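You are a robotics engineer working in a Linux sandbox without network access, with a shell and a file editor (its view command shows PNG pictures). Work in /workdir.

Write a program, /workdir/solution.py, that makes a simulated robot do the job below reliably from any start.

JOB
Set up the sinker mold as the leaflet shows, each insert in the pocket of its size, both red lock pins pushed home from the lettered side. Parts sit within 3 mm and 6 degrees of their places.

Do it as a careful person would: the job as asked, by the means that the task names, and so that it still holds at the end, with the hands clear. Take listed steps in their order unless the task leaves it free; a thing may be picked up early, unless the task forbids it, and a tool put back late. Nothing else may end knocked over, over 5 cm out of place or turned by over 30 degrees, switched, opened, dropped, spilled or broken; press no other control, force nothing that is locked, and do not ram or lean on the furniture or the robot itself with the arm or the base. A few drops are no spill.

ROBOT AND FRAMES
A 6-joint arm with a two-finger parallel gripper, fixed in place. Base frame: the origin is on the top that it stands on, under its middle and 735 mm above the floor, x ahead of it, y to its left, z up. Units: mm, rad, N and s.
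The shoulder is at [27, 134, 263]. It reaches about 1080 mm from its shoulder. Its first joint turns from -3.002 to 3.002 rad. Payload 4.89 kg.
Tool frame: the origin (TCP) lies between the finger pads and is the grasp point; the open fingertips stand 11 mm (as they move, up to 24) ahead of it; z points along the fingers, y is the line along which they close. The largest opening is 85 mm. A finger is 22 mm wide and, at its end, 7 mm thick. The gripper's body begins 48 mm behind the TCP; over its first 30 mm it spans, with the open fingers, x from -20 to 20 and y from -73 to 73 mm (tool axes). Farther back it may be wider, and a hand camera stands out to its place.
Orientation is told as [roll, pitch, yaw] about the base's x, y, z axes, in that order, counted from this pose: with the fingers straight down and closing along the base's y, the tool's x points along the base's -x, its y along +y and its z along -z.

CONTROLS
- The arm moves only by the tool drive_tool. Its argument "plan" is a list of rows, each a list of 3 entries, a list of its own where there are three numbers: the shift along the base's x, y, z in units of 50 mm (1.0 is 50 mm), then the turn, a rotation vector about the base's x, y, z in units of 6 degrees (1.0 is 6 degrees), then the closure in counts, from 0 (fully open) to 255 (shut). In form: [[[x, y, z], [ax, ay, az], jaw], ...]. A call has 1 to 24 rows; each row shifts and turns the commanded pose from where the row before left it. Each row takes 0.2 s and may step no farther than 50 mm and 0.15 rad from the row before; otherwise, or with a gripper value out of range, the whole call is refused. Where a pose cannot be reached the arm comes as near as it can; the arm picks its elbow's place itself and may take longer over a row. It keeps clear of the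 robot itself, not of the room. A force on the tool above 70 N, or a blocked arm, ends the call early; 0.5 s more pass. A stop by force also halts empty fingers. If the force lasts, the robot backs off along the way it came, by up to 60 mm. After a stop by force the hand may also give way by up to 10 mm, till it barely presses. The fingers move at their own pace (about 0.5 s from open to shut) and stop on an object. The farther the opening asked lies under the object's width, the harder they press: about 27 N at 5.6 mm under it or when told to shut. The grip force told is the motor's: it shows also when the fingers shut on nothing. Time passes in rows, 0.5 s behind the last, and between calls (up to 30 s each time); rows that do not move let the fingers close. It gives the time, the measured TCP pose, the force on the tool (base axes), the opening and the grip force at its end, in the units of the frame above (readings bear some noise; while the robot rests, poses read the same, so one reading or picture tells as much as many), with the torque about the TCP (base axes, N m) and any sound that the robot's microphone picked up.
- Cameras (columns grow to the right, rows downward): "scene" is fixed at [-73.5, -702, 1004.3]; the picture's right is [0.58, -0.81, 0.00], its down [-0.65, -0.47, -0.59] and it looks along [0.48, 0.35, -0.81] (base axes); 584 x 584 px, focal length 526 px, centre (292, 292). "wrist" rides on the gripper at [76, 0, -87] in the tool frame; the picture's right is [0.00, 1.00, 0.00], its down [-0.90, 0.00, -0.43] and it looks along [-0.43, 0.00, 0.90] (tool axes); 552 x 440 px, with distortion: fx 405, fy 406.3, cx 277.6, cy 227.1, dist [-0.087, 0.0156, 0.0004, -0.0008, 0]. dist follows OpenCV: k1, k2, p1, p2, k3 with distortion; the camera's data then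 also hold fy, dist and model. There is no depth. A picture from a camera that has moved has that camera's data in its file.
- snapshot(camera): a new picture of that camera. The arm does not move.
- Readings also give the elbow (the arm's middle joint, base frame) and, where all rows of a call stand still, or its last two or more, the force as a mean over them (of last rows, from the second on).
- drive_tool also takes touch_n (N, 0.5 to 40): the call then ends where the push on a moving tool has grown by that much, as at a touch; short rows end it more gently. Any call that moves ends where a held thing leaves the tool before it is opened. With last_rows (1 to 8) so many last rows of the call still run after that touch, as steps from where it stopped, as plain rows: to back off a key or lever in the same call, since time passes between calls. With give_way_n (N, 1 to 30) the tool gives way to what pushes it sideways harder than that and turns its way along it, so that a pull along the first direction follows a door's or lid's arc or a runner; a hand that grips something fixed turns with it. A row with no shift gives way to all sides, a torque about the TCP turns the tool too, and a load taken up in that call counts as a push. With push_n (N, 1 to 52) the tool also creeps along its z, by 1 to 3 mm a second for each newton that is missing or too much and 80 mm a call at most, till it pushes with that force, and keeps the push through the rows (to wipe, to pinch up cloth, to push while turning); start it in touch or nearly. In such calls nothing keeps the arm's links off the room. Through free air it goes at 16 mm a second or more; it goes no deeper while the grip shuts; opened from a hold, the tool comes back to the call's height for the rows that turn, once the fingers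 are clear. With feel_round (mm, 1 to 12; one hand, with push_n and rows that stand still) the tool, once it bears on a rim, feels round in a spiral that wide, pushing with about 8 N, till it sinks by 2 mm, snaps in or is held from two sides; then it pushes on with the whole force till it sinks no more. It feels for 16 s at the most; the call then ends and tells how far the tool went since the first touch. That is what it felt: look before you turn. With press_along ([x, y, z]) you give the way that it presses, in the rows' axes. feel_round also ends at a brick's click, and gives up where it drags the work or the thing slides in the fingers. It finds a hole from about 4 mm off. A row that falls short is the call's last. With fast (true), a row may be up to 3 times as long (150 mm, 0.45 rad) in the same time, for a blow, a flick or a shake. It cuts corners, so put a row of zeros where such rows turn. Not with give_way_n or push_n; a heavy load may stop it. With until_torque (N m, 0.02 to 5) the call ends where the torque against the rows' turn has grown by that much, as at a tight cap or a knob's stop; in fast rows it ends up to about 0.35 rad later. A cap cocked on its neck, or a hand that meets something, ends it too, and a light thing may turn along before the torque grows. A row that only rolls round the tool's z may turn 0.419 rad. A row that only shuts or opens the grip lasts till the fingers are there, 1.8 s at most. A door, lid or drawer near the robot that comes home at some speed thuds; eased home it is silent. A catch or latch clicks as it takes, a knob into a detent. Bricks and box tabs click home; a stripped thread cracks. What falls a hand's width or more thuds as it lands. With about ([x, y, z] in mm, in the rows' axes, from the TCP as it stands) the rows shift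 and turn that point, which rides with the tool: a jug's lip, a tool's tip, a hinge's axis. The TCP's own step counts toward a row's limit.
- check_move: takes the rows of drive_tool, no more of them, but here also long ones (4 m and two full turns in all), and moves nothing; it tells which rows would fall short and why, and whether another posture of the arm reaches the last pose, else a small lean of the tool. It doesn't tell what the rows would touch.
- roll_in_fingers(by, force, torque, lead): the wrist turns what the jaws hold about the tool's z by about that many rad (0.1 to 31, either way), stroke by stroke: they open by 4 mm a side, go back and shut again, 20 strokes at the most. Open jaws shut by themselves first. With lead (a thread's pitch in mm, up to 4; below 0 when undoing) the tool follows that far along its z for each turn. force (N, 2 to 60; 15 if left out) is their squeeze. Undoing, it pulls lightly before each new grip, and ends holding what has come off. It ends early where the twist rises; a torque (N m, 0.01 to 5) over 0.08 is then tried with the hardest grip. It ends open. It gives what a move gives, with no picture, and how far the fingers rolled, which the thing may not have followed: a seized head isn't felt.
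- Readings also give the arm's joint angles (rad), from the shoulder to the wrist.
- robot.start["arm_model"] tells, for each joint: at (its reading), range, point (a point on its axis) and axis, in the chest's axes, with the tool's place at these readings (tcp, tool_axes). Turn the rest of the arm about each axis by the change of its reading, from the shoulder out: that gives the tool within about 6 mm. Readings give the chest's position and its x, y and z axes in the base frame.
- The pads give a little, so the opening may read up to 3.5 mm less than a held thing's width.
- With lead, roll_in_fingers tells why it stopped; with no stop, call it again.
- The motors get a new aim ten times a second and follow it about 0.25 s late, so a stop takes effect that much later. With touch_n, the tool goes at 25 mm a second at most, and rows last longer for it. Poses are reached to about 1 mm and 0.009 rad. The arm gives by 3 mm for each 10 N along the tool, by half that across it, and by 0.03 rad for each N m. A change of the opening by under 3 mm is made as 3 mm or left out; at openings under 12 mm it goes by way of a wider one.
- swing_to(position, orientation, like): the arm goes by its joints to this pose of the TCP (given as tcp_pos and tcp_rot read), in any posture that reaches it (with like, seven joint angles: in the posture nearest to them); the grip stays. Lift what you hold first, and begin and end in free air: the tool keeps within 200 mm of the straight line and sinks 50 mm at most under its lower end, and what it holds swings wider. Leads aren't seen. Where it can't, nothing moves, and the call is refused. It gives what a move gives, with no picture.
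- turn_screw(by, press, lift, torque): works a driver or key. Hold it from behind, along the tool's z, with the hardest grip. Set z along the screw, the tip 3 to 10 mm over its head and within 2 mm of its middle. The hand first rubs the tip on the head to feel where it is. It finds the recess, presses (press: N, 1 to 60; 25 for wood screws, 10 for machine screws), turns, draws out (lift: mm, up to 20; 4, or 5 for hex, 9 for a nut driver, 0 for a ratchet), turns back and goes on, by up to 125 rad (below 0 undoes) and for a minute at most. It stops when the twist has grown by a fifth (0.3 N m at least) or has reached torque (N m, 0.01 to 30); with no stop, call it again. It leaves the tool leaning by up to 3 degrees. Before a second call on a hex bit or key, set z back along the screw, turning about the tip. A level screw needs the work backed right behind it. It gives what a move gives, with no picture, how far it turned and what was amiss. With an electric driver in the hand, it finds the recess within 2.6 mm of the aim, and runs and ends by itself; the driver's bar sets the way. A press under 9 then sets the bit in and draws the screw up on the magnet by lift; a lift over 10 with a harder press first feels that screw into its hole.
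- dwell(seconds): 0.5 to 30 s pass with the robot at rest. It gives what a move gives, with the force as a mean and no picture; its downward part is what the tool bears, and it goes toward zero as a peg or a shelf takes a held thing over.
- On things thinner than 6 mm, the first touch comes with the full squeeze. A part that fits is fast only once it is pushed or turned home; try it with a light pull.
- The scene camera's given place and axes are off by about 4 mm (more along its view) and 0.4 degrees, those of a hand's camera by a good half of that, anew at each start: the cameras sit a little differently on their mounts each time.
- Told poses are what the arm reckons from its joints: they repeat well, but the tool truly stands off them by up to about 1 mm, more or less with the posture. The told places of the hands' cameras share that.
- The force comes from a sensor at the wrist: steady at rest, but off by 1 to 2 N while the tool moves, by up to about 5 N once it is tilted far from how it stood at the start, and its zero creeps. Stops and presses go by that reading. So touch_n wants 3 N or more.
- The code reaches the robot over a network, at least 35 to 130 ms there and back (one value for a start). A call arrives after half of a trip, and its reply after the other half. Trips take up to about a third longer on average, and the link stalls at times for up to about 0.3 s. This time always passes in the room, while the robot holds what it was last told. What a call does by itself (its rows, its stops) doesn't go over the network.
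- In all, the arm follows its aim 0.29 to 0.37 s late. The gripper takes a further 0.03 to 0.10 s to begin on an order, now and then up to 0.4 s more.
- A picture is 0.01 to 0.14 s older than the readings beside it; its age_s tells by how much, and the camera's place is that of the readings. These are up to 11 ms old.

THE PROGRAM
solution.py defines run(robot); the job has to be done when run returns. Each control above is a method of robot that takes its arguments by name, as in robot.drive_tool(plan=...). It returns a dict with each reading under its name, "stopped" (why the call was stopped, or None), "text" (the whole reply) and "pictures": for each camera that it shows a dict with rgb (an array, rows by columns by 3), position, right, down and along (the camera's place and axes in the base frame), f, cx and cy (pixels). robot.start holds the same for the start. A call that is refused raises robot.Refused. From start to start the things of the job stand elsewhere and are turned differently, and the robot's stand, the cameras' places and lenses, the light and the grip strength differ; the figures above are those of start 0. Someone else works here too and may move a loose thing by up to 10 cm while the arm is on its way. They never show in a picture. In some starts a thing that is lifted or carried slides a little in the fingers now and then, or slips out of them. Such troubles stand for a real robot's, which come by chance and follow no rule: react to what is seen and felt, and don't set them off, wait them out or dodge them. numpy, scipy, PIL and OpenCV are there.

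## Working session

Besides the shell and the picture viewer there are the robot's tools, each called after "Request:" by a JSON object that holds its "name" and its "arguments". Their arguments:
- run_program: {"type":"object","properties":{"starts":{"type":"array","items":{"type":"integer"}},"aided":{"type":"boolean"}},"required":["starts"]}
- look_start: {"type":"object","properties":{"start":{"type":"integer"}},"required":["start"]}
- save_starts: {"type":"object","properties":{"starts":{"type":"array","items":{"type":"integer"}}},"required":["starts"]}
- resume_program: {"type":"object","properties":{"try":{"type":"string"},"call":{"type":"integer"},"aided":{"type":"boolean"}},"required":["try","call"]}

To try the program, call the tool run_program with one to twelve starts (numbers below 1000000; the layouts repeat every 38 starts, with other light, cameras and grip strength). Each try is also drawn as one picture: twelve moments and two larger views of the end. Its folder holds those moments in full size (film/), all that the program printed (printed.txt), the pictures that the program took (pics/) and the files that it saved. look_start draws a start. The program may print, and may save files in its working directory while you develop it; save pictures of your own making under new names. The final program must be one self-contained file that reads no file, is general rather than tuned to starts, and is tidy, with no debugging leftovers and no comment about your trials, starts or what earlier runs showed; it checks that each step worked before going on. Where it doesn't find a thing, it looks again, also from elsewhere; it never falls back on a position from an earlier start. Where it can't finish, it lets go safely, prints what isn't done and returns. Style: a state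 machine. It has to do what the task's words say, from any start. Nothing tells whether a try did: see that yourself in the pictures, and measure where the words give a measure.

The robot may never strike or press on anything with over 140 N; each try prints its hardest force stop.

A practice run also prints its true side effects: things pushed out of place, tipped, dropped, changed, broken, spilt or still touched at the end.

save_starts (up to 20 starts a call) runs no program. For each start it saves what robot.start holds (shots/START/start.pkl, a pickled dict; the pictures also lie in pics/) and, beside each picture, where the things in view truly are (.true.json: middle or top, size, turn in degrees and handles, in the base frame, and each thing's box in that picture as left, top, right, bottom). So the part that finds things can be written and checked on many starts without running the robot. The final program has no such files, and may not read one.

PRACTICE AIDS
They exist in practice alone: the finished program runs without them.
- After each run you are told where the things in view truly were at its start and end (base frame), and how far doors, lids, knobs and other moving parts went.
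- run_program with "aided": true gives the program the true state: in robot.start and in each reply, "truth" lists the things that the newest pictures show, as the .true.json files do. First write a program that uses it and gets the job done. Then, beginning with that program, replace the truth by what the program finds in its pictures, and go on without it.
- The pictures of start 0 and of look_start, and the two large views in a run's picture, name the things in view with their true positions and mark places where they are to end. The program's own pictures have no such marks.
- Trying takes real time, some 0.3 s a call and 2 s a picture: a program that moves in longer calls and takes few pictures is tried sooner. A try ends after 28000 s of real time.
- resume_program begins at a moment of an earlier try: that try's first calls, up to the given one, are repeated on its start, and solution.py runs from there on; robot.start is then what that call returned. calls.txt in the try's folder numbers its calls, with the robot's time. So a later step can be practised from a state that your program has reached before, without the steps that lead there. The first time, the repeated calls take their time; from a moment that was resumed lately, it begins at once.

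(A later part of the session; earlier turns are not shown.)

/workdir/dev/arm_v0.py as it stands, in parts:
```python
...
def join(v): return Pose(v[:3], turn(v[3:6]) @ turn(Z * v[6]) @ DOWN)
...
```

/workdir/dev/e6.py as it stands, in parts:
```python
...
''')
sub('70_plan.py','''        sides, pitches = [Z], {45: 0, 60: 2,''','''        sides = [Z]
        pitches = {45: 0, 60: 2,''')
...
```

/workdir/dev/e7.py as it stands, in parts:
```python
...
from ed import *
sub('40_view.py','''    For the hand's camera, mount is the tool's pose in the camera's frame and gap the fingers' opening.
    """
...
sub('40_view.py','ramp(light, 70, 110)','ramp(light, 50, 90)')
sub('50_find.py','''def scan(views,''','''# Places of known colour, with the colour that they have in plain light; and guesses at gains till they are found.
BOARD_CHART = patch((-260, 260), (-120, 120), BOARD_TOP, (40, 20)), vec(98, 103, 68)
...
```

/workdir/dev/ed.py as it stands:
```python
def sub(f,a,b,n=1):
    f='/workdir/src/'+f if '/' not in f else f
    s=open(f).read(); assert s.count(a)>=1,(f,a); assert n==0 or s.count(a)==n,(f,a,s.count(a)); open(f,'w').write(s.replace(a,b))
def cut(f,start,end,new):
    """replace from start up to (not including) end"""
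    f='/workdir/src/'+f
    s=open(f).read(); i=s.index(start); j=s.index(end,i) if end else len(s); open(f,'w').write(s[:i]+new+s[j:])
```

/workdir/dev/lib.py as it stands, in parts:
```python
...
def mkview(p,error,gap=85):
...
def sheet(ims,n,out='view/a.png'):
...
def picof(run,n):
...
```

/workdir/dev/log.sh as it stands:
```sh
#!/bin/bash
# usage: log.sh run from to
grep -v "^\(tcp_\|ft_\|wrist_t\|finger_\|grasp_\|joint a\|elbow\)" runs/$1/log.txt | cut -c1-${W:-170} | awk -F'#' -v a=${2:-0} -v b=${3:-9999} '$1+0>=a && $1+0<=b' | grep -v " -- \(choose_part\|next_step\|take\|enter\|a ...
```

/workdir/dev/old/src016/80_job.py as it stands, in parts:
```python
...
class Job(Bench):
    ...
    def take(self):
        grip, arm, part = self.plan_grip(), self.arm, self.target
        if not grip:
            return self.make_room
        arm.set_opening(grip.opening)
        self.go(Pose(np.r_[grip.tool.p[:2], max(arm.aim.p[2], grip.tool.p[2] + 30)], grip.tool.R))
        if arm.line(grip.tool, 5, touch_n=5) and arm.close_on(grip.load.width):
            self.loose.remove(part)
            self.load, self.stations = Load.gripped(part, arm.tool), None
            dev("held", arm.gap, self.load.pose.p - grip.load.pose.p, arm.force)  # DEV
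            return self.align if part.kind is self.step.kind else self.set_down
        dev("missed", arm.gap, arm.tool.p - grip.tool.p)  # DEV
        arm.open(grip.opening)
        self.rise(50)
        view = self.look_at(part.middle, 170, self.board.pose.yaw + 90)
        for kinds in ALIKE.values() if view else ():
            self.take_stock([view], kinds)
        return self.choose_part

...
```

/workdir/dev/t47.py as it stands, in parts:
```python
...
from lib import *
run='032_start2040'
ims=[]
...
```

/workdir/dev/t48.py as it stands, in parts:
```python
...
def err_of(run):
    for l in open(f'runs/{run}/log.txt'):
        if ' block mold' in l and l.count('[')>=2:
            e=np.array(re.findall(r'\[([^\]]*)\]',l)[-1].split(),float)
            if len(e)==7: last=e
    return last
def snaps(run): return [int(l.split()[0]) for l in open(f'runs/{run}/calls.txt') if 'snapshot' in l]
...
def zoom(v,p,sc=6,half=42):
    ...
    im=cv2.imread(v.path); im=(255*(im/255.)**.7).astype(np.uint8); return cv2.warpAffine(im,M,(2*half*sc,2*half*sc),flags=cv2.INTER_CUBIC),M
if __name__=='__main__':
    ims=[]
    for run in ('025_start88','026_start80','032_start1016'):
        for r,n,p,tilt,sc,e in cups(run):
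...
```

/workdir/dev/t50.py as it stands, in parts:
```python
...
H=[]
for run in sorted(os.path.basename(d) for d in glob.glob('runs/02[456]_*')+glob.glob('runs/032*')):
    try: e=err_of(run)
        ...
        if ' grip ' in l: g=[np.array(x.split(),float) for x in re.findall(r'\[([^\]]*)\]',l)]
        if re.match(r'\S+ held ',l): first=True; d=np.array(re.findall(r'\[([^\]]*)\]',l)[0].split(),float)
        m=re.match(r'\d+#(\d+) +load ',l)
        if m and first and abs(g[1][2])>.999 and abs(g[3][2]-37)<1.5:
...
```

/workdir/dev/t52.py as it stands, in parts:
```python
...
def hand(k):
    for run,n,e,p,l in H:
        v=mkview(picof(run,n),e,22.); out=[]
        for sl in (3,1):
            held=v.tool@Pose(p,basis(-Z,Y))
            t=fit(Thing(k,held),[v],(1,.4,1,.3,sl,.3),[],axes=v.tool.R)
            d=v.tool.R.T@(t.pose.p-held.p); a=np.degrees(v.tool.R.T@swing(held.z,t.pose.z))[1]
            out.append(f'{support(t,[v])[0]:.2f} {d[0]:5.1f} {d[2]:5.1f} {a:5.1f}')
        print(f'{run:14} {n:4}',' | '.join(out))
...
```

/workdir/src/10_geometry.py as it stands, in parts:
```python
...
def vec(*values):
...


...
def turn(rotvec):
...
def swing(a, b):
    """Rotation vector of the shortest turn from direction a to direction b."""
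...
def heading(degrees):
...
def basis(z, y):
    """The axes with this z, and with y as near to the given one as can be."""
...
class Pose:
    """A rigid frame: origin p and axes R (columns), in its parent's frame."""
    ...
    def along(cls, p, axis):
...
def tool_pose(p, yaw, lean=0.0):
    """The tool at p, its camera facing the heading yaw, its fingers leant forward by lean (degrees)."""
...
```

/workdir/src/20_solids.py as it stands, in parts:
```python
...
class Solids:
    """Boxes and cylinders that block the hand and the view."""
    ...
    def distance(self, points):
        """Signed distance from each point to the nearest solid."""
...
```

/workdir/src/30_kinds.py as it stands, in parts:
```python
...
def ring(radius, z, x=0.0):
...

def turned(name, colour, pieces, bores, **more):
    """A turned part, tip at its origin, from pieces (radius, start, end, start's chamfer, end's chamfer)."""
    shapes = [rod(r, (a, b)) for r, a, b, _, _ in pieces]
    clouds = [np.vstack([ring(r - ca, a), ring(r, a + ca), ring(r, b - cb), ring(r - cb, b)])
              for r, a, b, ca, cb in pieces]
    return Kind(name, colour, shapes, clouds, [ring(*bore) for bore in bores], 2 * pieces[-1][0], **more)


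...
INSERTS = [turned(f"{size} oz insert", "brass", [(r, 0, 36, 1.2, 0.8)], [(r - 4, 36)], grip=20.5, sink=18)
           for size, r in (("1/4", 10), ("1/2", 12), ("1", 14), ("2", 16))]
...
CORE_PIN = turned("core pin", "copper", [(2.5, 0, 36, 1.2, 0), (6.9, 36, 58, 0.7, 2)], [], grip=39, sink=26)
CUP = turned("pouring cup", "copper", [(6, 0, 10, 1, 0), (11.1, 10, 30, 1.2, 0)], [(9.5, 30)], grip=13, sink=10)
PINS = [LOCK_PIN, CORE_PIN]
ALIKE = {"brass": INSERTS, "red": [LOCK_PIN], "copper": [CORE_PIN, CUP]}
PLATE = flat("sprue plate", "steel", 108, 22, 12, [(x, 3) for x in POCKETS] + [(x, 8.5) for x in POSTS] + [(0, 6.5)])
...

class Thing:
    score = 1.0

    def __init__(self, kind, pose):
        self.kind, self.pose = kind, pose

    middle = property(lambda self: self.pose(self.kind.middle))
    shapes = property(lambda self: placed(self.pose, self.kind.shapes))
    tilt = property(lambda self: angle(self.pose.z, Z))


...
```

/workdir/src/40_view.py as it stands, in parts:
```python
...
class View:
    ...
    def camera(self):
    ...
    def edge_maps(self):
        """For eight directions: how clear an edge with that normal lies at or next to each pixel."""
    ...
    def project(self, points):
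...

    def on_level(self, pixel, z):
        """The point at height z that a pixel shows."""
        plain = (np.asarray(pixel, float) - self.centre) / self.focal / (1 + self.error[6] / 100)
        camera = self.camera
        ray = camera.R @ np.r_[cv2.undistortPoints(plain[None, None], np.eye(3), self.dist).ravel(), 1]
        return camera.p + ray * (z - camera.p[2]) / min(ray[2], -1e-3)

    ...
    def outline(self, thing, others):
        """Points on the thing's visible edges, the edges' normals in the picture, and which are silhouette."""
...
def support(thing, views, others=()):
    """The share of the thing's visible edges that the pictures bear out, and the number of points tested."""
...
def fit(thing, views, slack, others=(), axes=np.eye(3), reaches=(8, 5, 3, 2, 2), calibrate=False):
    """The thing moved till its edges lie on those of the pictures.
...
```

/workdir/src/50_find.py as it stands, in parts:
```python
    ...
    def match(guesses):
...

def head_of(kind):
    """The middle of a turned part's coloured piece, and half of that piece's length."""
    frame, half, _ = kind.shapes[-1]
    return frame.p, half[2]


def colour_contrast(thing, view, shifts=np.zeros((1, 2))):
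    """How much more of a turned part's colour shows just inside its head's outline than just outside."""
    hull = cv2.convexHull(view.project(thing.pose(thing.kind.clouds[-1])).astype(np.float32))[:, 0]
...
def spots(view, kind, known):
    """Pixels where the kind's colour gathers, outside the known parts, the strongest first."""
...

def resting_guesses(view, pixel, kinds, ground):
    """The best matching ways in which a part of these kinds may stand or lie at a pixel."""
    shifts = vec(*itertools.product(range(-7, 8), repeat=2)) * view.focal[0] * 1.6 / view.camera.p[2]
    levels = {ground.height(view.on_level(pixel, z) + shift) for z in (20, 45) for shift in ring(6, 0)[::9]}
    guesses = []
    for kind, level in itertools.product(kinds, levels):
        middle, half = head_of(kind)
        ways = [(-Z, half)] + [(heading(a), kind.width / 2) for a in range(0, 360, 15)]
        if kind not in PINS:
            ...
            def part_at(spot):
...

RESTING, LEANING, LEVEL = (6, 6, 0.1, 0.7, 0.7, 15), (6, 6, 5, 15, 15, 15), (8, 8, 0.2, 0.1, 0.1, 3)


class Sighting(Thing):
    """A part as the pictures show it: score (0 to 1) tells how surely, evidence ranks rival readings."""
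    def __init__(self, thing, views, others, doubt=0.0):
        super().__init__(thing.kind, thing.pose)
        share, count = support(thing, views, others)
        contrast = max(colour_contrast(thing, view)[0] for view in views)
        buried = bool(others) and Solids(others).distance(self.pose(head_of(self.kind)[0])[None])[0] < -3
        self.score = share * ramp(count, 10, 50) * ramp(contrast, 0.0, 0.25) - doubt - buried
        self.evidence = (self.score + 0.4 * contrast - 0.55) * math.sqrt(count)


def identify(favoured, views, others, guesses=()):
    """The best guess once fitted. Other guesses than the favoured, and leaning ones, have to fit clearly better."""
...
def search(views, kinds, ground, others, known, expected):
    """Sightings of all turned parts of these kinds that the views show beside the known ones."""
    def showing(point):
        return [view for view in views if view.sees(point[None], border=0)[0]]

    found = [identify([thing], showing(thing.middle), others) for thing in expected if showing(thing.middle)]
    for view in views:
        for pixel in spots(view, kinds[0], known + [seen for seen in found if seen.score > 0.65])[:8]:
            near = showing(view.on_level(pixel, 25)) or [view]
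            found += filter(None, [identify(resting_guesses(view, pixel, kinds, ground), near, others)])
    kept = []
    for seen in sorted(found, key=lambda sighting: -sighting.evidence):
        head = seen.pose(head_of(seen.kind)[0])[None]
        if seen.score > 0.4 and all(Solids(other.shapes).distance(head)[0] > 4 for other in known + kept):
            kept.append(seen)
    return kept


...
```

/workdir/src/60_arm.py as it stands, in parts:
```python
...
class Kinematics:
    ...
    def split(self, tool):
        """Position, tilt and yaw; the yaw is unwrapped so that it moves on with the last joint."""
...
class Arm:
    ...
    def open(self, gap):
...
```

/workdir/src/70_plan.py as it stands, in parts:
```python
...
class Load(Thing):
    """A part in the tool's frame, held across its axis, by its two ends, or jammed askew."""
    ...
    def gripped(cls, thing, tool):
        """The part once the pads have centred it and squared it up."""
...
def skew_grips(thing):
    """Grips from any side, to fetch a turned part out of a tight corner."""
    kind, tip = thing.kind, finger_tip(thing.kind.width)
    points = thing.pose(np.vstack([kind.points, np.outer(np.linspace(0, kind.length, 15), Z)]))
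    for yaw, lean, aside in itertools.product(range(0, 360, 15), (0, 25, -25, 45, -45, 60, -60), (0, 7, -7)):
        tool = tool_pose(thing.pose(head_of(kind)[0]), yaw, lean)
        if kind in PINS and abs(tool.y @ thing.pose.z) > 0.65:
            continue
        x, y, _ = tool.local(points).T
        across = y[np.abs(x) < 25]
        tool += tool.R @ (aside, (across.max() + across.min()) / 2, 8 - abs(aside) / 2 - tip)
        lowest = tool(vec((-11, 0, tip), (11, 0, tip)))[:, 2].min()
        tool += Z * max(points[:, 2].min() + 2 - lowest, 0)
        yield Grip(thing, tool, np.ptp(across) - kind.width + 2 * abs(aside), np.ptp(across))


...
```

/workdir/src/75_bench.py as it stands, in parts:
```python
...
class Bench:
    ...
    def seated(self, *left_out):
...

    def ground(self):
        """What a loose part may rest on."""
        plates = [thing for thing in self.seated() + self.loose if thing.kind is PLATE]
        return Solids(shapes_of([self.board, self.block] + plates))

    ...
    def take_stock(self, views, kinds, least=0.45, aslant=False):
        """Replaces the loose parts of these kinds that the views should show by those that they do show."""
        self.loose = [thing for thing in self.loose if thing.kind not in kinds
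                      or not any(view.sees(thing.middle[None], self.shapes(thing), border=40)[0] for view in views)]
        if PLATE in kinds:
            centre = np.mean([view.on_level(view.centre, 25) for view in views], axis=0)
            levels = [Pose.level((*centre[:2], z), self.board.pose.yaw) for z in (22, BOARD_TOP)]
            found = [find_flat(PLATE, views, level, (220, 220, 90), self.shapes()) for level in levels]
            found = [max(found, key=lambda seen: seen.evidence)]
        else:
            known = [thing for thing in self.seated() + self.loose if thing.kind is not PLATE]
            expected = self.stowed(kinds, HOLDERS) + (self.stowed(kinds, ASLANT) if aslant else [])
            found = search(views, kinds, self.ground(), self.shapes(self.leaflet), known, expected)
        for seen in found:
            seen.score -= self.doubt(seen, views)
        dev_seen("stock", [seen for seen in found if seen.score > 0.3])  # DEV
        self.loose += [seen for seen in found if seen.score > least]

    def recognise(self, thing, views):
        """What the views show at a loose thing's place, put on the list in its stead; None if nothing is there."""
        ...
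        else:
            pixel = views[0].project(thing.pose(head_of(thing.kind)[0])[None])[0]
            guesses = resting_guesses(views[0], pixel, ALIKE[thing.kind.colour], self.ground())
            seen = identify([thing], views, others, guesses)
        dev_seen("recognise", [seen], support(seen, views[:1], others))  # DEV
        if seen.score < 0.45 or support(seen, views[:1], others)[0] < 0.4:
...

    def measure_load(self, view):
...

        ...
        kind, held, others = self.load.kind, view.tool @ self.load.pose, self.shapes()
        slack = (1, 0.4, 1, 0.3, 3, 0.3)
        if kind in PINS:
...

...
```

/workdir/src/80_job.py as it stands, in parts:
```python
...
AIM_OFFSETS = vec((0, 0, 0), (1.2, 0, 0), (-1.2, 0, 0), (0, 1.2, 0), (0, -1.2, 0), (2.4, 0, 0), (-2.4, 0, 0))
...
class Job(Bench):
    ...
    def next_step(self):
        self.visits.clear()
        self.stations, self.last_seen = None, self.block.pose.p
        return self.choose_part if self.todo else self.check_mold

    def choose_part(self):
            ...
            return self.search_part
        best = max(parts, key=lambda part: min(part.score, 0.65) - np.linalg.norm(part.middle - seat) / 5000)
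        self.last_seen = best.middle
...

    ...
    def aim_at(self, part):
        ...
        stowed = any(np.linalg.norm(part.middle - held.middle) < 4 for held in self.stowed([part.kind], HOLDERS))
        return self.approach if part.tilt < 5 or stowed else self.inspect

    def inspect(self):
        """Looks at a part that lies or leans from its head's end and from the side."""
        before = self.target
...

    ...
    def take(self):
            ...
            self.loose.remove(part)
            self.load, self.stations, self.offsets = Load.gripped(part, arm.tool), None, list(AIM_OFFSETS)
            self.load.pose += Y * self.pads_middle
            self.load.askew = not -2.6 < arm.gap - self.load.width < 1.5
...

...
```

```bash
cd /workdir && python - <<'E'
import sys; sys.path.insert(0,'dev')
from ed import sub,cut
sub('src/30_kinds.py','''CUP = turned("pouring cup", "copper", [(6, 0, 10, 1, 0), (11.1, 10, 30, 1.2, 0)], [(9.5, 30)], grip=13, sink=10)
''','''CUP = turned("pouring cup", "copper", [(6, 0, 10, 1.3, 0), (11.5, 10, 30, 2.1, 0)], [(11.5, 30), (2.9, 23.8)],
             grip=13, sink=10, hollow=8, under=[ring(2.9, 0), ring(9.4, 10)])
''')
sub('src/30_kinds.py','def turned(name, colour, pieces, bores, **more):','def turned(name, colour, pieces, rings, **more):')
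sub('src/30_kinds.py','[ring(*bore) for bore in bores], 2 *','[ring(*edge) for edge in rings], 2 *')
E
cat > dev/t53.py <<'E'
import sys,re; sys.path.insert(0,'dev')
from t48 import *
H=[]
for run in sorted(os.path.basename(d) for d in glob.glob('runs/02[456]_*')+glob.glob('runs/032*')):
    try: e=err_of(run)
    except Exception: continue
    S=snaps(run); k=None; g=None; first=False
    for l in open(f'runs/{run}/log.txt'):
        if ' target ' in l: k=next((i for i in INSERTS if l.strip().endswith('target '+i.name)),None)
        if not k: continue
        if ' grip ' in l: g=[np.array(x.split(),float) for x in re.findall(r'\[([^\]]*)\]',l)]
        if re.match(r'\S+ held ',l): first=True; d=np.array(re.findall(r'\[([^\]]*)\]',l)[0].split(),float)
        m=re.match(r'\d+#(\d+) +load ',l)
        if m and first and abs(g[1][2])>.999 and g[3][2]>30:
            first=False; H.append((run,max(s for s in S if s<=int(m[1])),e,g[3]+d,l.strip()[-75:],k))
if __name__=='__main__':
    ims=[]
    for run,n,e,p,l,k in H:
        v=mkview(picof(run,n),e,k.width-.5); out=[]; r=k.width/2
        K=[k,turned('','brass',[(r,0,36,1.2,.8)],[(r-4,36),(r-.8,36)])]
        for kk,sl in ((K[0],3),(K[0],1.5),(K[1],3),(K[1],1.5)):
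            held=v.tool@Pose(p,basis(-Z,Y))
            t=fit(Thing(kk,held),[v],(1,.4,1,.3,sl,.3),[],axes=v.tool.R)
            d=v.tool.R.T@(t.pose.p-held.p); a=np.degrees(v.tool.R.T@swing(held.z,t.pose.z))[1]
            out.append(f'{support(t,[v])[0]:.2f} {d[0]:5.1f} {d[2]:5.1f} {a:5.1f}')
        print(f'{run:14} {n:4} {k.name[:3]}',' | '.join(out),l[l.find('T['):] if 'T[' in l else '')
        if run in('026_start80','032_start2040') : ims.append(zoom(v,held(k.middle+Z*5),3,75)[0])
    sheet(ims[:8],4)
E
OMP_NUM_THREADS=1 timeout 570 python dev/t53.py
```

```text
025_start111     34 1/4 0.90  -0.6  -0.1   0.2 | 0.90  -0.6  -0.1   0.2 | 0.82  -0.3  -0.7  -0.3 | 0.82  -0.3  -0.7  -0.3 T[-0.9  0.1 -0.4] t0
025_start111     73 1/2 0.91   0.0  -0.2   0.1 | 0.91   0.0  -0.2   0.1 | 0.82   0.3  -1.0  -0.5 | 0.82   0.3  -1.0  -0.4 T[-0.3 -0.6 -0.8] t0
025_start111     91 1 o 0.89  -0.1  -0.2  -0.3 | 0.89  -0.1  -0.1  -0.3 | 0.81   0.2  -0.8  -0.8 | 0.81   0.2  -0.8  -0.8 T[-0.7 -0.5 -0.8] t0
025_start111    110 2 o 0.96   0.2  -0.9  -0.2 | 0.96   0.2  -0.9  -0.2 | 0.82   0.5  -1.6  -0.6 | 0.82   0.5  -1.5  -0.5 T[-1.  -0.7 -0.5] t0
025_start80      34 1/4 0.92  -0.3  -0.8  -0.5 | 0.92  -0.3  -0.8  -0.5 | 0.78  -0.0  -1.4  -1.0 | 0.77  -0.0  -1.4  -0.9 T[ 0.9 -0.1  0.2] t0
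025_start80      79 1/2 0.92   0.1  -0.9  -0.6 | 0.92   0.1  -0.9  -0.5 | 0.82   0.3  -1.6  -1.1 | 0.82   0.4  -1.6  -1.0 T[ 0.4 -0.2  0.5] t1
025_start80      93 1 o 0.93   0.1  -0.8  -0.3 | 0.93   0.2  -0.8  -0.3 | 0.83   0.5  -1.5  -0.8 | 0.83   0.5  -1.5  -0.8 T[0.5 0.1 0.3] t0
025_start80     107 2 o 0.95   0.3  -1.3  -0.1 | 0.95   0.3  -1.3  -0.1 | 0.81   0.6  -1.9  -0.5 | 0.81   0.6  -1.9  -0.5 T[-0.   0.5  0.8] t0
025_start82      35 1/4 0.87  -0.8  -0.6   0.3 | 0.87  -0.8  -0.6   0.3 | 0.77  -0.5  -1.4  -0.4 | 0.77  -0.5  -1.4  -0.3 T[ 0.9 -0.2 -0.1] t0
025_start82     100 1/2 0.88   0.1  -0.1  -0.2 | 0.90   0.1  -0.1  -0.2 | 0.78   0.5  -0.9  -0.8 | 0.78   0.5  -0.9  -0.7 T[ 0.9 -0.3 -0.4] t0
025_start82     144 1 o 0.90  -1.1  -0.3  -0.1 | 0.89  -1.1  -0.3  -0.1 | 0.77  -0.6  -1.3  -0.6 | 0.77  -0.6  -1.3  -0.5 T[ 0.8 -0.9  0.1] t0
025_start82     164 2 o 0.94  -0.0  -0.7  -0.2 | 0.94  -0.0  -0.7  -0.2 | 0.79   0.3  -1.4  -0.6 | 0.79   0.3  -1.4  -0.6 T[ 0.5 -0.8 -0.2] t0
025_start85      35 1/4 0.94  -0.8  -1.1  -0.1 | 0.94  -0.8  -1.1  -0.1 | 0.79  -0.6  -1.7  -0.6 | 0.78  -0.6  -1.7  -0.5 T[ 0.6 -1.2  0.8] t0
025_start85      86 1 o 0.90  -0.5  -1.5  -0.7 | 0.90  -0.5  -1.5  -0.6 | 0.80  -0.2  -2.1  -1.1 | 0.80  -0.2  -2.1  -1.0 T[ 1.5 -0.6  0.7] t0
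025_start85     100 2 o 0.96   1.3  -1.4   0.1 | 0.96   1.3  -1.4   0.1 | 0.81   1.5  -1.9  -0.2 | 0.81   1.5  -1.9  -0.2 T[ 0.1 -0.8  0.1] t0
025_start88      34 1/4 0.84   0.2  -0.2   0.7 | 0.84   0.2  -0.2   0.7 | 0.72   0.4  -0.9   0.1 | 0.72   0.4  -0.9   0.1 T[-0.   0.1 -0.2] t0
025_start88      67 1 o 0.88  -0.2  -0.3  -0.2 | 0.88  -0.2  -0.3  -0.2 | 0.72   0.3  -1.3  -0.6 | 0.72   0.3  -1.3  -0.6 T[-1.   0.2 -0.2] t1
025_start88      81 2 o 0.93  -0.2  -0.6  -0.6 | 0.93  -0.2  -0.6  -0.6 | 0.79   0.1  -1.5  -1.1 | 0.79   0.2  -1.5  -1.0 T[-1.3 -0.4 -0. ] t0
025_start93      35 1/4 0.93  -0.3  -0.0  -0.6 | 0.92  -0.3  -0.0  -0.5 | 0.82   0.0  -0.7  -1.1 | 0.83   0.0  -0.7  -1.0 T[ 0.5  0.3 -0.5] t1
025_start93      63 1 o 0.94  -0.2  -0.9  -0.2 | 0.94  -0.2  -0.9  -0.2 | 0.84   0.1  -1.6  -0.7 | 0.84   0.1  -1.6  -0.6 T[-0.2  1.1 -1. ] t0
025_start93      77 2 o 0.95  -0.5  -0.3  -0.4 | 0.95  -0.5  -0.3  -0.4 | 0.83  -0.0  -1.2  -0.9 | 0.84  -0.0  -1.2  -0.9 T[-0.6  0.4 -0.9] t0
026_start80      34 1/4 0.92   0.0  -0.8   0.0 | 0.92   0.0  -0.8   0.0 | 0.77   0.2  -1.4  -0.5 | 0.77   0.3  -1.4  -0.4 T[ 0.4 -0.4  0. ] t1
026_start80      87 1/2 0.91  -0.1  -0.9  -0.4 | 0.91  -0.1  -0.9  -0.4 | 0.81   0.2  -1.7  -1.0 | 0.81   0.2  -1.6  -0.9 T[ 0.7 -0.1  0.6] t0
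026_start80     101 1 o 0.94   0.4  -1.1  -0.2 | 0.94   0.4  -1.1  -0.2 | 0.84   0.7  -1.8  -0.7 | 0.83   0.7  -1.8  -0.6 T[1.1 0.1 0.7] t0
026_start80     115 2 o 0.94   0.4  -0.8  -0.4 | 0.94   0.4  -0.8  -0.4 | 0.82   0.7  -1.4  -0.8 | 0.82   0.7  -1.4  -0.8 T[ 0.3  0.3 -0. ] t1
032_start1016    35 1/4 0.93  -0.0  -0.4   0.2 | 0.93  -0.0  -0.4   0.2 | 0.79   0.2  -1.1  -0.4 | 0.79   0.2  -1.1  -0.3 
032_start1016    53 1/2 0.91  -0.6  -0.7  -0.3 | 0.91  -0.6  -0.7  -0.3 | 0.81  -0.3  -1.4  -0.8 | 0.81  -0.2  -1.4  -0.8 
032_start1016    67 1 o 0.94  -0.7   0.1  -0.1 | 0.94  -0.7   0.1  -0.1 | 0.85  -0.3  -0.7  -0.6 | 0.85  -0.3  -0.7  -0.6 
032_start1016    80 2 o 0.97  -0.5  -0.7  -0.3 | 0.97  -0.5  -0.7  -0.3 | 0.87  -0.2  -1.4  -0.7 | 0.87  -0.2  -1.4  -0.7 
032_start2040    35 1/4 0.93  -0.9  -0.2  -0.1 | 0.93  -0.9  -0.2  -0.1 | 0.83  -0.7  -0.9  -0.6 | 0.83  -0.7  -0.9  -0.5 T[ 0.4  0.1 -0.3] t0
032_start2040    49 1/2 0.90   0.0  -0.4  -0.3 | 0.90   0.0  -0.4  -0.2 | 0.78   0.3  -1.1  -0.8 | 0.78   0.3  -1.1  -0.7 T[ 1.   0.4 -1.5] t0
032_start2040    63 1 o 0.89  -0.2  -0.1  -0.4 | 0.89  -0.2  -0.1  -0.4 | 0.80   0.1  -0.9  -0.9 | 0.80   0.1  -0.9  -0.8 T[ 1.   0.4 -0.7] t0
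032_start2040    93 2 o 0.92  -0.3  -0.3  -0.2 | 0.92  -0.3  -0.3  -0.2 | 0.79   0.1  -1.2  -0.7 | 0.79   0.1  -1.2  -0.6 T[ 0.4  0.6 -1.3] t0
```

View /workdir/view/a.png

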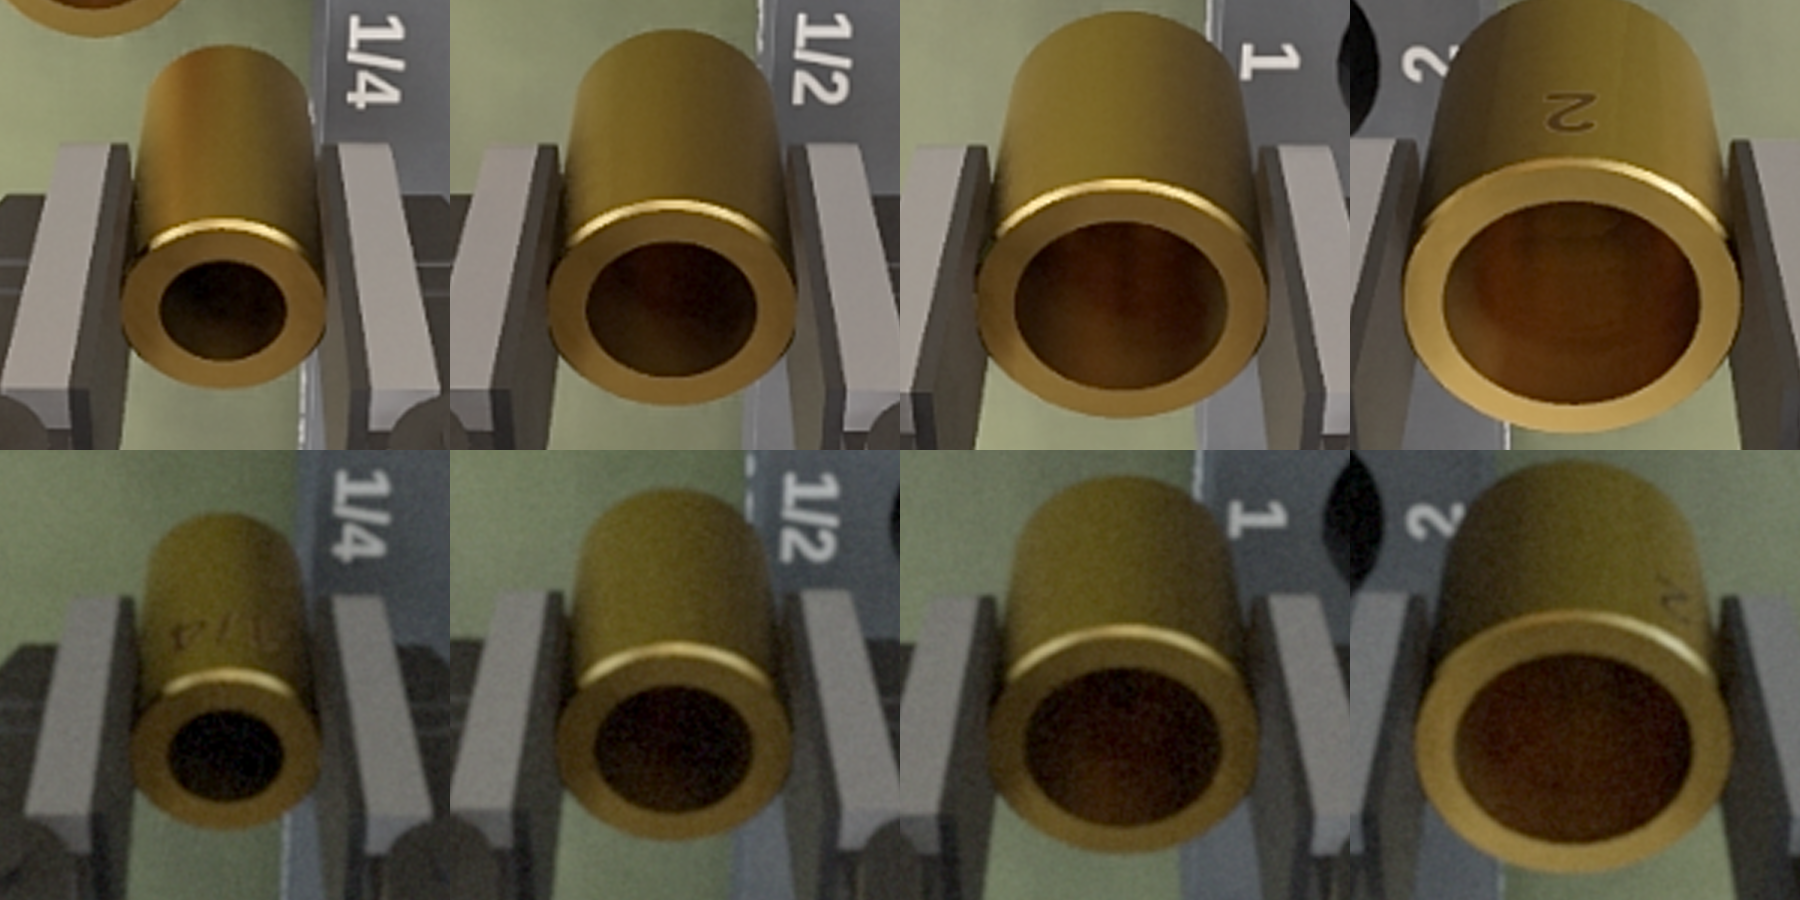

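```bash
cd /workdir && W=150 bash dev/log.sh 032_start2040 118 330 | grep -v " mold " | cut -c1-130
```

```text
120#58   recognise 1 oz insert [ 263.3 -345.8   30. ] tilt 0 yaw -2.1 0.87 T[0.3 0.2 0. ] t0 (0.87 182)
126#61 held 27.50 [0.15 0.2  0.45] [-0.33  0.51  0.97] [0. 0. 1.]
130#63   load 0.88 0.88 [-0.71  0.02  0.2 ] [-0.1  -0.52  0.  ] T[ 1.   0.4 -0.7] t0
140#67 push False 21.70 21.50 [-0.25  0.04  1.69]
140#67 entered 1 oz insert -0.20 [ 0.28 -0.71 -0.33]
140#67 -- release
143#70 seated? 1 oz insert 0.79 122 [ 0.07 -0.38 -0.97] 1.05
143#70 target 2 oz insert
143#70 -- inspect
158#76   recognise 2 oz insert [ 642.1 -496.6   16. ] tilt 89 yaw 4.4 0.72 T[ 0.1  0.4 -0. ] t90 (0.69 205)
158#76 grip [ 642.87 -506.9    29.32] [-0.04  0.49 -0.87] [ 0.07 -0.87 -0.49] 48 [-18.08  -0.    25.71]
162#78   recognise 2 oz insert [ 642.  -496.9   15.9] tilt 90 yaw 4.0 0.73 T[-0.   0.1 -0.1] t90 (0.80 204)
170#81 held 31.60 [-0.03  0.2  -0.16] [-2.5   0.83  0.71] [0. 0. 1.]
170#81 -- set_down
182#85 set down [-0.4  -0.08  0.7 ]
184#87 target 2 oz insert
184#87 grip [ 369.46 -421.59   55.37] [ 0. -0. -1.] [-0.5   0.87 -0.  ] 48 [-0.   -0.   43.71]
188#89   recognise 2 oz insert [ 369.7 -421.8   29.7] tilt 0 yaw -49.3 0.81 T[ 0.7  0.2 -0.3] t0 (0.81 203)
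193#91 held 31.60 [0.11 0.2  0.34] [-0.03  1.14  0.93] [0. 0. 1.]
198#93   load 0.92 0.92 [-0.83  0.04  0.06] [-0.07 -0.27 -0.  ] T[ 0.4  0.6 -1.3] t0
206#97 push False 4.90 21.50 [ 0.85 -0.8  -0.41]
207#98 sideways [-0.29 -0.85  0.  ] [-0.06 -0.61  4.77]
210#99 wiggled 5.00 [-2.15  1.    4.19]
213#101 push False 5.80 21.50 [-1.25 -0.6   0.39]
214#102 sideways [-1.1  -0.48 -0.  ] [ 0.21 -0.12  5.07]
216#103 wiggled 5.60 [-2.25  0.    2.39]
219#105 push False 6.10 21.50 [0.55 0.6  0.69]
220#106 sideways [-0.95  0.11 -0.  ] [ 0.08 -0.24  5.47]
220#106 entered 2 oz insert 16.10 [-0.34  0.19 15.9 ]
224#109   load 0.92 0.92 [ 0.02  0.01 -0.27] [ 0.01  1.33 -0.  ] T[-0.6  0.6 -1.1] t2
234#113 push False 22.30 21.50 [-0.88  0.24  0.14]
234#113 entered 2 oz insert -0.80 [-1.48 -0.35 -0.49]
234#113 -- release
237#116 seated? 2 oz insert 0.86 138 [-0.17  0.19 -0.93] 0.61
237#116 target sprue plate
237#116 grip [ 485.59 -226.45   38.92] [ 0.  0. -1.] [ 1. -0.  0.] 60 [-0.   -0.   16.73]
239#118   recognise sprue plate [ 485.9 -226.9   28.3] tilt 0 yaw 0.1 0.92 T[0.9 0.1 0.3] t0 (0.92 390)
245#121 held 44.10 [0.04 0.22 0.05] [-0.19  0.24  0.83] [0. 0. 1.]
248#123   load 0.91 0.91 [-1.12 -0.06 -0.09] [ 0.   -0.19 -0.  ] T[0.4 0.3 0.6] t0
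256#127 push False 4.40 31.50 [-0.57 -0.07 -0.59]
257#128 sideways [-0.81 -0.01 -0.  ] [0.13 0.21 4.72]
260#129 wiggled 5.80 [ 0.13 -0.87 -0.29]
265#131 push False 30.30 31.50 [ 0.03 -0.87  0.41]
266#132 sideways [-0.03 -0.82  0.  ] [-0.33 -0.17 30.52]
268#133 wiggled 30.30 [0.13 0.03 3.41]
271#135 push False 30.30 31.50 [-0.27 -0.57  0.81]
272#136 sideways [-0.27 -0.35  0.  ] [ 0.07  0.52 30.52]
272#136 entered sprue plate 1.30 [ 0.16 -0.71  0.8 ]
272#136 -- release
276#139 seated? sprue plate 0.93 345 [ 0.88 -0.17  0.95] 0.14
276#139 target lock pin
276#139 grip [ 296.03 -267.96   39.92] [-0.    0.71 -0.71] [-0.    0.71  0.71] 32 [34.65  0.   54.23]
281#141   recognise lock pin [ 295.7 -234.6   26. ] tilt 90 yaw 0.0 0.78 T[ 0.7  0.4 -1. ] t0 (0.78 140)
287#144 held 15.90 [0.08 0.22 0.09] [-2.96  0.37  0.82] [0. 0. 1.]
290#146   load 0.58 0.58 [0.66 0.   0.11] [-0.   1.3  0. ] T[-0.1  0.5 -1.8] t1
300#150 push False 30.60 29.50 [ 0.62 -0.27 -1.38]
300#150 entered lock pin 1 -1.10 [ 0.28  0.1  -1.3 ]
300#150 -- release
303#153 seated? lock pin 1 0.72 113 [0.   0.13 0.27] 0.55
303#153 target lock pin
303#153 grip [ 695.71 -266.95   40.62] [-0.    0.34 -0.94] [-0.    0.94  0.34] 32 [53.4  -0.   33.87]
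306#155   recognise lock pin [ 695.7 -234.7   27. ] tilt 90 yaw 0.0 0.69 T[0.7 0.3 0. ] t0 (0.69 148)
312#158 held 15.90 [ 0.24  0.22 -0.4 ] [-2.23 -0.32  0.28] [0. 0. 1.]
316#160   load 0.82 0.82 [0.02 0.   0.08] [-0.   0.4  0. ] T[ 0.2  0.3 -0.8] t1
326#164 push False 30.00 29.50 [-0.39 -1.37 -0.58]
326#164 entered lock pin 2 -0.50 [-0.15  0.36 -0.37]
326#164 -- release
328#167 seated? lock pin 2 0.60 123 [ 0.04  0.4  -0.07] 0.58
328#167 target core pin
328#167 grip [ 676.28 -325.53   78.81] [ 0.   -0.01 -1.  ] [-0.26  0.97 -0.01] 29.80 [ 0.   -0.   63.18]
```

```bash
cd /workdir && python - <<'E'
import sys; sys.path.insert(0,'dev')
from ed import sub,cut
sub('src/75_bench.py','slack = (1, 0.4, 1, 0.3, 3, 0.3)','slack = (1, 0.4, 1, 0.3, 1 if kind is CUP else 3, 0.3)')
sub('src/80_job.py','''            self.load, self.stations, self.offsets = Load.gripped(part, arm.tool), None, list(AIM_OFFSETS)
''','''            self.load, self.stations = Load.gripped(part, arm.tool), None
            self.offsets = self.offsets or list(AIM_OFFSETS)
''')
sub('src/80_job.py','''        self.stations, self.last_seen = None, self.block.pose.p
        return''','''        self.stations, self.last_seen, self.offsets = None, self.block.pose.p, []
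        return''')
E
OMP_NUM_THREADS=1 python dev/t46.py; ls runs/031_start1016/pics | grep png | tr '\n' ' '
```

```text
217 [('pouring cup', array([ 443.96, -156.93,   23.5 ]), array([-0.02, -1.  , -0.  ]), 90, 0.51)]
  (224, 220) None
226 [('pouring cup', array([ 447.16, -123.21,   11.5 ]), array([-0.51, -0.86,  0.  ]), 90, 0.58)]
  (230, 228) None
232 [('pouring cup', array([ 441.3 , -122.33,   11.5 ]), array([ 0.39, -0.92,  0.  ]), 90, 0.58)]
234 [('pouring cup', array([ 448.91, -127.13,   11.5 ]), array([-0.94, -0.35,  0.  ]), 90, 0.45)]
236 [('pouring cup', array([ 444.77, -124.92,   11.5 ]), array([-0.53, -0.85,  0.  ]), 90, 0.45)]
000_scene.png 000_wrist.png 001_scene.png 004_wrist.png 016_wrist.png 019_wrist.png 021_wrist.png 023_wrist.png 026_wrist.png 028_wrist.png 031_wrist.png 033_wrist.png 036_wrist.png 044_wrist.png 053_wrist.png 056_wrist.png 061_wrist.png 069_wrist.png 072_wrist.png 077_wrist.png 085_wrist.png 087_wrist.png 094_wrist.png 102_wrist.png 104_wrist.png 110_wrist.png 118_wrist.png 121_wrist.png 126_wrist.png 134_wrist.png 137_wrist.png 142_wrist.png 150_wrist.png 153_wrist.png 158_wrist.png 166_wrist.png 168_wrist.png 174_wrist.png 182_wrist.png 184_wrist.png 189_wrist.png 197_wrist.png 200_wrist.png 205_wrist.png 213_wrist.png 217_wrist.png 220_wrist.png 224_wrist.png 226_wrist.png 228_wrist.png 230_wrist.png 232_wrist.png 234_wrist.png 236_wrist.png 239_wrist.png 241_wrist.png 244_wrist.png 248_wrist.png 251_wrist.png 255_wrist.png 258_wrist.png 261_wrist.png 265_wrist.png 268_wrist.png 273_wrist.png 277_wrist.png 280_wrist.png 282_wrist.png 285_wrist.png 289_wrist.png 292_wrist.png 295_wrist.png 298_wrist.png 300_wrist.png 302_wrist.png 305_wrist.png 307_wrist.png 309_wrist.png 311_wrist.png 313_wrist.png 315_wrist.png 317_wrist.png 319_wrist.png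 322_wrist.png 324_wrist.png 326_wrist.png 328_wrist.png 330_wrist.png 332_wrist.png 336_wrist.png 339_wrist.png 341_wrist.png 343_wrist.png 347_wrist.png 356_wrist.png 
```

View /workdir/view/a.png

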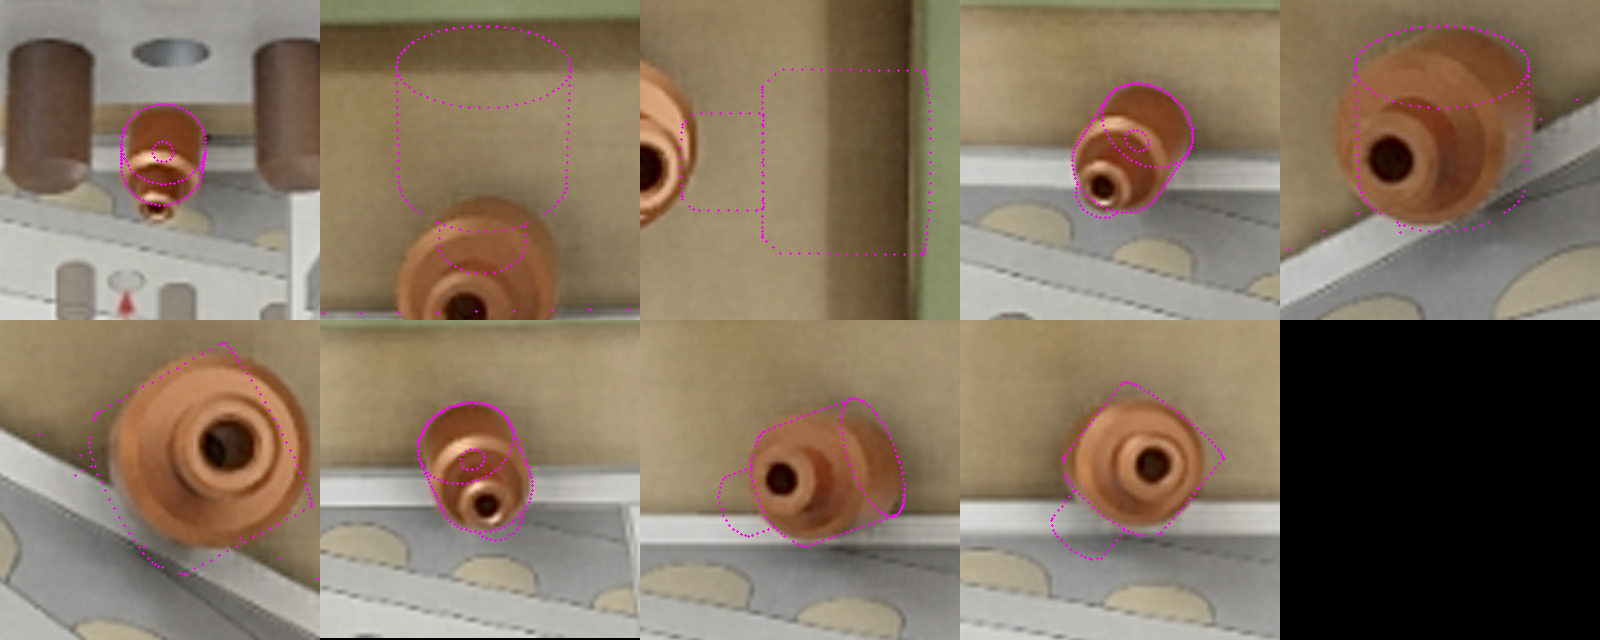

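```bash
cd /workdir && python - <<'E'
import sys; sys.path.insert(0,'dev')
from ed import sub,cut
cut('50_find.py','def resting_guesses(','RESTING, LEANING, LEVEL','''def part_at(kind, head, axis):
    return Thing(kind, Pose.along(head - axis * head_of(kind)[0][2], axis))


def best_match(thing, view):
    """How well a turned part matches the view when shifted a little, and the pixel of its head's middle then."""
    shifts = vec(*itertools.product(range(-7, 8), repeat=2)) * view.focal[0] * 1.6 / view.camera.p[2]
    points, normals, _ = view.outline(thing, ())
    pixels = np.round(view.project(points) + shifts[:, None]).astype(int)
    pixels = np.clip(pixels, 0, np.array(view.rgb.shape[1::-1]) - 1)
    bins = np.round(np.arctan2(normals[:, 1], normals[:, 0]) * 8 / math.pi).astype(int) % 8
    scores = view.edge_maps[bins, pixels[..., 1], pixels[..., 0]].sum(axis=1) / max(len(points), 25)
    scores += 0.5 * colour_contrast(thing, view, shifts)
    return scores.max() * (len(points) >= 25), view.pixel(thing.head) + shifts[scores.argmax()]


def resting_guesses(view, pixel, kinds, ground):
    """The best matching ways in which a part of these kinds may stand or lie at a pixel."""
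    levels = {ground.height(view.on_level(pixel, z) + shift) for z in (20, 45) for shift in ring(6, 0)[::9]}
    guesses = []
    for kind, level in itertools.product(kinds, levels):
        middle, half = head_of(kind)
        ways = [(-Z, half)] + [(heading(a), kind.width / 2) for a in range(0, 360, 15)]
        if kind not in PINS:
            ways.append((Z, middle[2]))
        if level > 40 and kind.sink:
            ways.append((Z, middle[2] - kind.sink))
        for axis, height in ways:
            score, spot = best_match(part_at(kind, view.on_level(pixel, level + height), axis), view)
            guesses.append((score, part_at(kind, view.on_level(spot, level + height), axis)))
    guesses.sort(key=lambda guess: -guess[0])
    return [thing for kind, standing in itertools.product(kinds, (True, False))
            for thing in [thing for score, thing in guesses if thing.kind is kind and score > 0.7 * guesses[0][0]
                          and standing == (abs(thing.pose.z[2]) > 0.5)][:4]]


def leaning_guesses(views, near, kinds, known):
    """The best matching ways in which a part may lean where two views show its colour nearest to a point."""
    def crossing(pixels):
        ray = np.linspace(*(views[0].on_level(pixels[0], z) for z in (0, 90)), 180)
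        return ray[np.linalg.norm(views[1].project(ray) - pixels[1], axis=1).argmin()]

    shown = [sorted(spots(view, kinds[0], known), key=lambda spot: np.linalg.norm(spot - view.pixel(near)))
             for view in views]
    if not all(shown):
        return []
    head, guesses = crossing([pixels[0] for pixels in shown]), []
    for kind, tilt, yaw in itertools.product(kinds, range(10, 180, 20), range(0, 360, 20)):
        axis = turn(heading(yaw) * math.radians(tilt)) @ Z
        scores, pixels = zip(*(best_match(part_at(kind, head, axis), view) for view in views))
        guesses.append((sum(scores), part_at(kind, crossing(pixels), axis)))
    return [thing for _, thing in sorted(guesses, key=lambda guess: -guess[0])[:8]]


''')
sub('50_find.py','''def head_of(kind):
    """The middle of a turned part's coloured piece, and half of that piece's length."""
    frame, half, _ = kind.shapes[-1]
    return frame.p, half[2]


''','')
sub('30_kinds.py','''class Thing:
''','''def head_of(kind):
    """The middle of a turned part's coloured piece, and half of that piece's length."""
    frame, half, _ = kind.shapes[-1]
    return frame.p, half[2]


class Thing:
''')
sub('30_kinds.py','''    shapes = property(''','''    head = property(lambda self: self.pose(head_of(self.kind)[0]))
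    shapes = property(''')
sub('40_view.py','''    def on_level(self''','''    def pixel(self, point):
        return self.project(point[None])[0]

    def on_level(self''')
sub('50_find.py','self.pose(head_of(self.kind)[0])[None]','self.head[None]')
sub('50_find.py','''        head = seen.pose(head_of(seen.kind)[0])[None]
        if seen.score > 0.4 and all(Solids(other.shapes).distance(head)[0] > 4''','''        if seen.score > 0.4 and all(Solids(other.shapes).distance(seen.head[None])[0] > 4''')
sub('70_plan.py','tool_pose(thing.pose(head_of(kind)[0]), yaw, lean)','tool_pose(thing.head, yaw, lean)')
sub('75_bench.py','''            pixel = views[0].project(thing.pose(head_of(thing.kind)[0])[None])[0]
            guesses = resting_guesses(views[0], pixel, ALIKE[thing.kind.colour], self.ground())
            seen = identify([thing], views, others, guesses)
''','''            kinds = ALIKE[thing.kind.colour]
            guesses = resting_guesses(views[0], views[0].pixel(thing.head), kinds, self.ground())
            seen = identify([thing], views, others, guesses)
            if seen.score < SURE and len(views) > 1:
                seen = identify([seen], views, others, leaning_guesses(views[:2], thing.head, kinds, self.known()))
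''')
sub('75_bench.py','''            known = [thing for thing in self.seated() + self.loose if thing.kind is not PLATE]
''','')
sub('75_bench.py','self.shapes(self.leaflet), known, expected)','self.shapes(self.leaflet), self.known(), expected)')
sub('75_bench.py','''    def ground(self):''','''    def known(self):
        """The turned parts whose places are known."""
        return [thing for thing in self.seated() + self.loose if thing.kind is not PLATE]

    def ground(self):''')
sub('50_find.py','''RESTING, LEANING, LEVEL = (6, 6, 0.1, 0.7, 0.7, 15), (6, 6, 5, 15, 15, 15), (8, 8, 0.2, 0.1, 0.1, 3)
''','''RESTING, LEANING, LEVEL = (6, 6, 0.1, 0.7, 0.7, 15), (6, 6, 5, 15, 15, 15), (8, 8, 0.2, 0.1, 0.1, 3)
# The score from which a sighting is taken as it is.
SURE = 0.65
''')
sub('50_find.py','if seen.score > 0.65])','if seen.score > SURE])')
sub('80_job.py','min(part.score, 0.65)','min(part.score, SURE)')
sub('80_job.py','''        return self.approach if part.tilt < 5 or stowed else self.inspect
''','''        return self.approach if stowed or part.kind is PLATE or part.tilt < 5 and part.score > SURE else self.inspect
''')
sub('80_job.py','"""Looks at a part that lies or leans from its head\'s end and from the side."""','"""Looks at a part that lies, leans or is in doubt from its head\'s end and from the side."""')
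E
time OMP_NUM_THREADS=1 python dev/t46.py
```

```text
217 [('pouring cup', array([ 443.96, -156.9 ,   23.5 ]), array([-0.02, -1.  , -0.  ]), 90, 0.51)]
  (224, 220) ('pouring cup', array([ 444.88, -131.72,   18.28]), array([-0.11,  0.39, -0.91]), 156, 0.71)
  grip (array([ 454.54, -147.3 ,   23.38]), array([-0.43,  0.75, -0.5 ])) clear to leaflet -1.2772686795460046
226 [('pouring cup', array([ 447.11, -123.19,   11.5 ]), array([-0.51, -0.86,  0.  ]), 90, 0.59)]
  (230, 228) ('pouring cup', array([ 443.58, -125.37,    6.77]), array([ 0.12, -0.48,  0.87]), 30, 0.62)
  grip None clear to leaflet -1.367111390479771
232 [('pouring cup', array([ 441.3 , -122.33,   11.5 ]), array([ 0.39, -0.92,  0.  ]), 90, 0.58)]
234 [('pouring cup', array([ 448.89, -126.75,   11.5 ]), array([-0.92, -0.39,  0.  ]), 90, 0.46)]
236 [('pouring cup', array([ 442.45, -129.5 ,   15.  ]), array([-0., -0., -1.]), 180, 0.46)]
real	0m47.386s
user	0m47.119s
sys	0m0.500s
```

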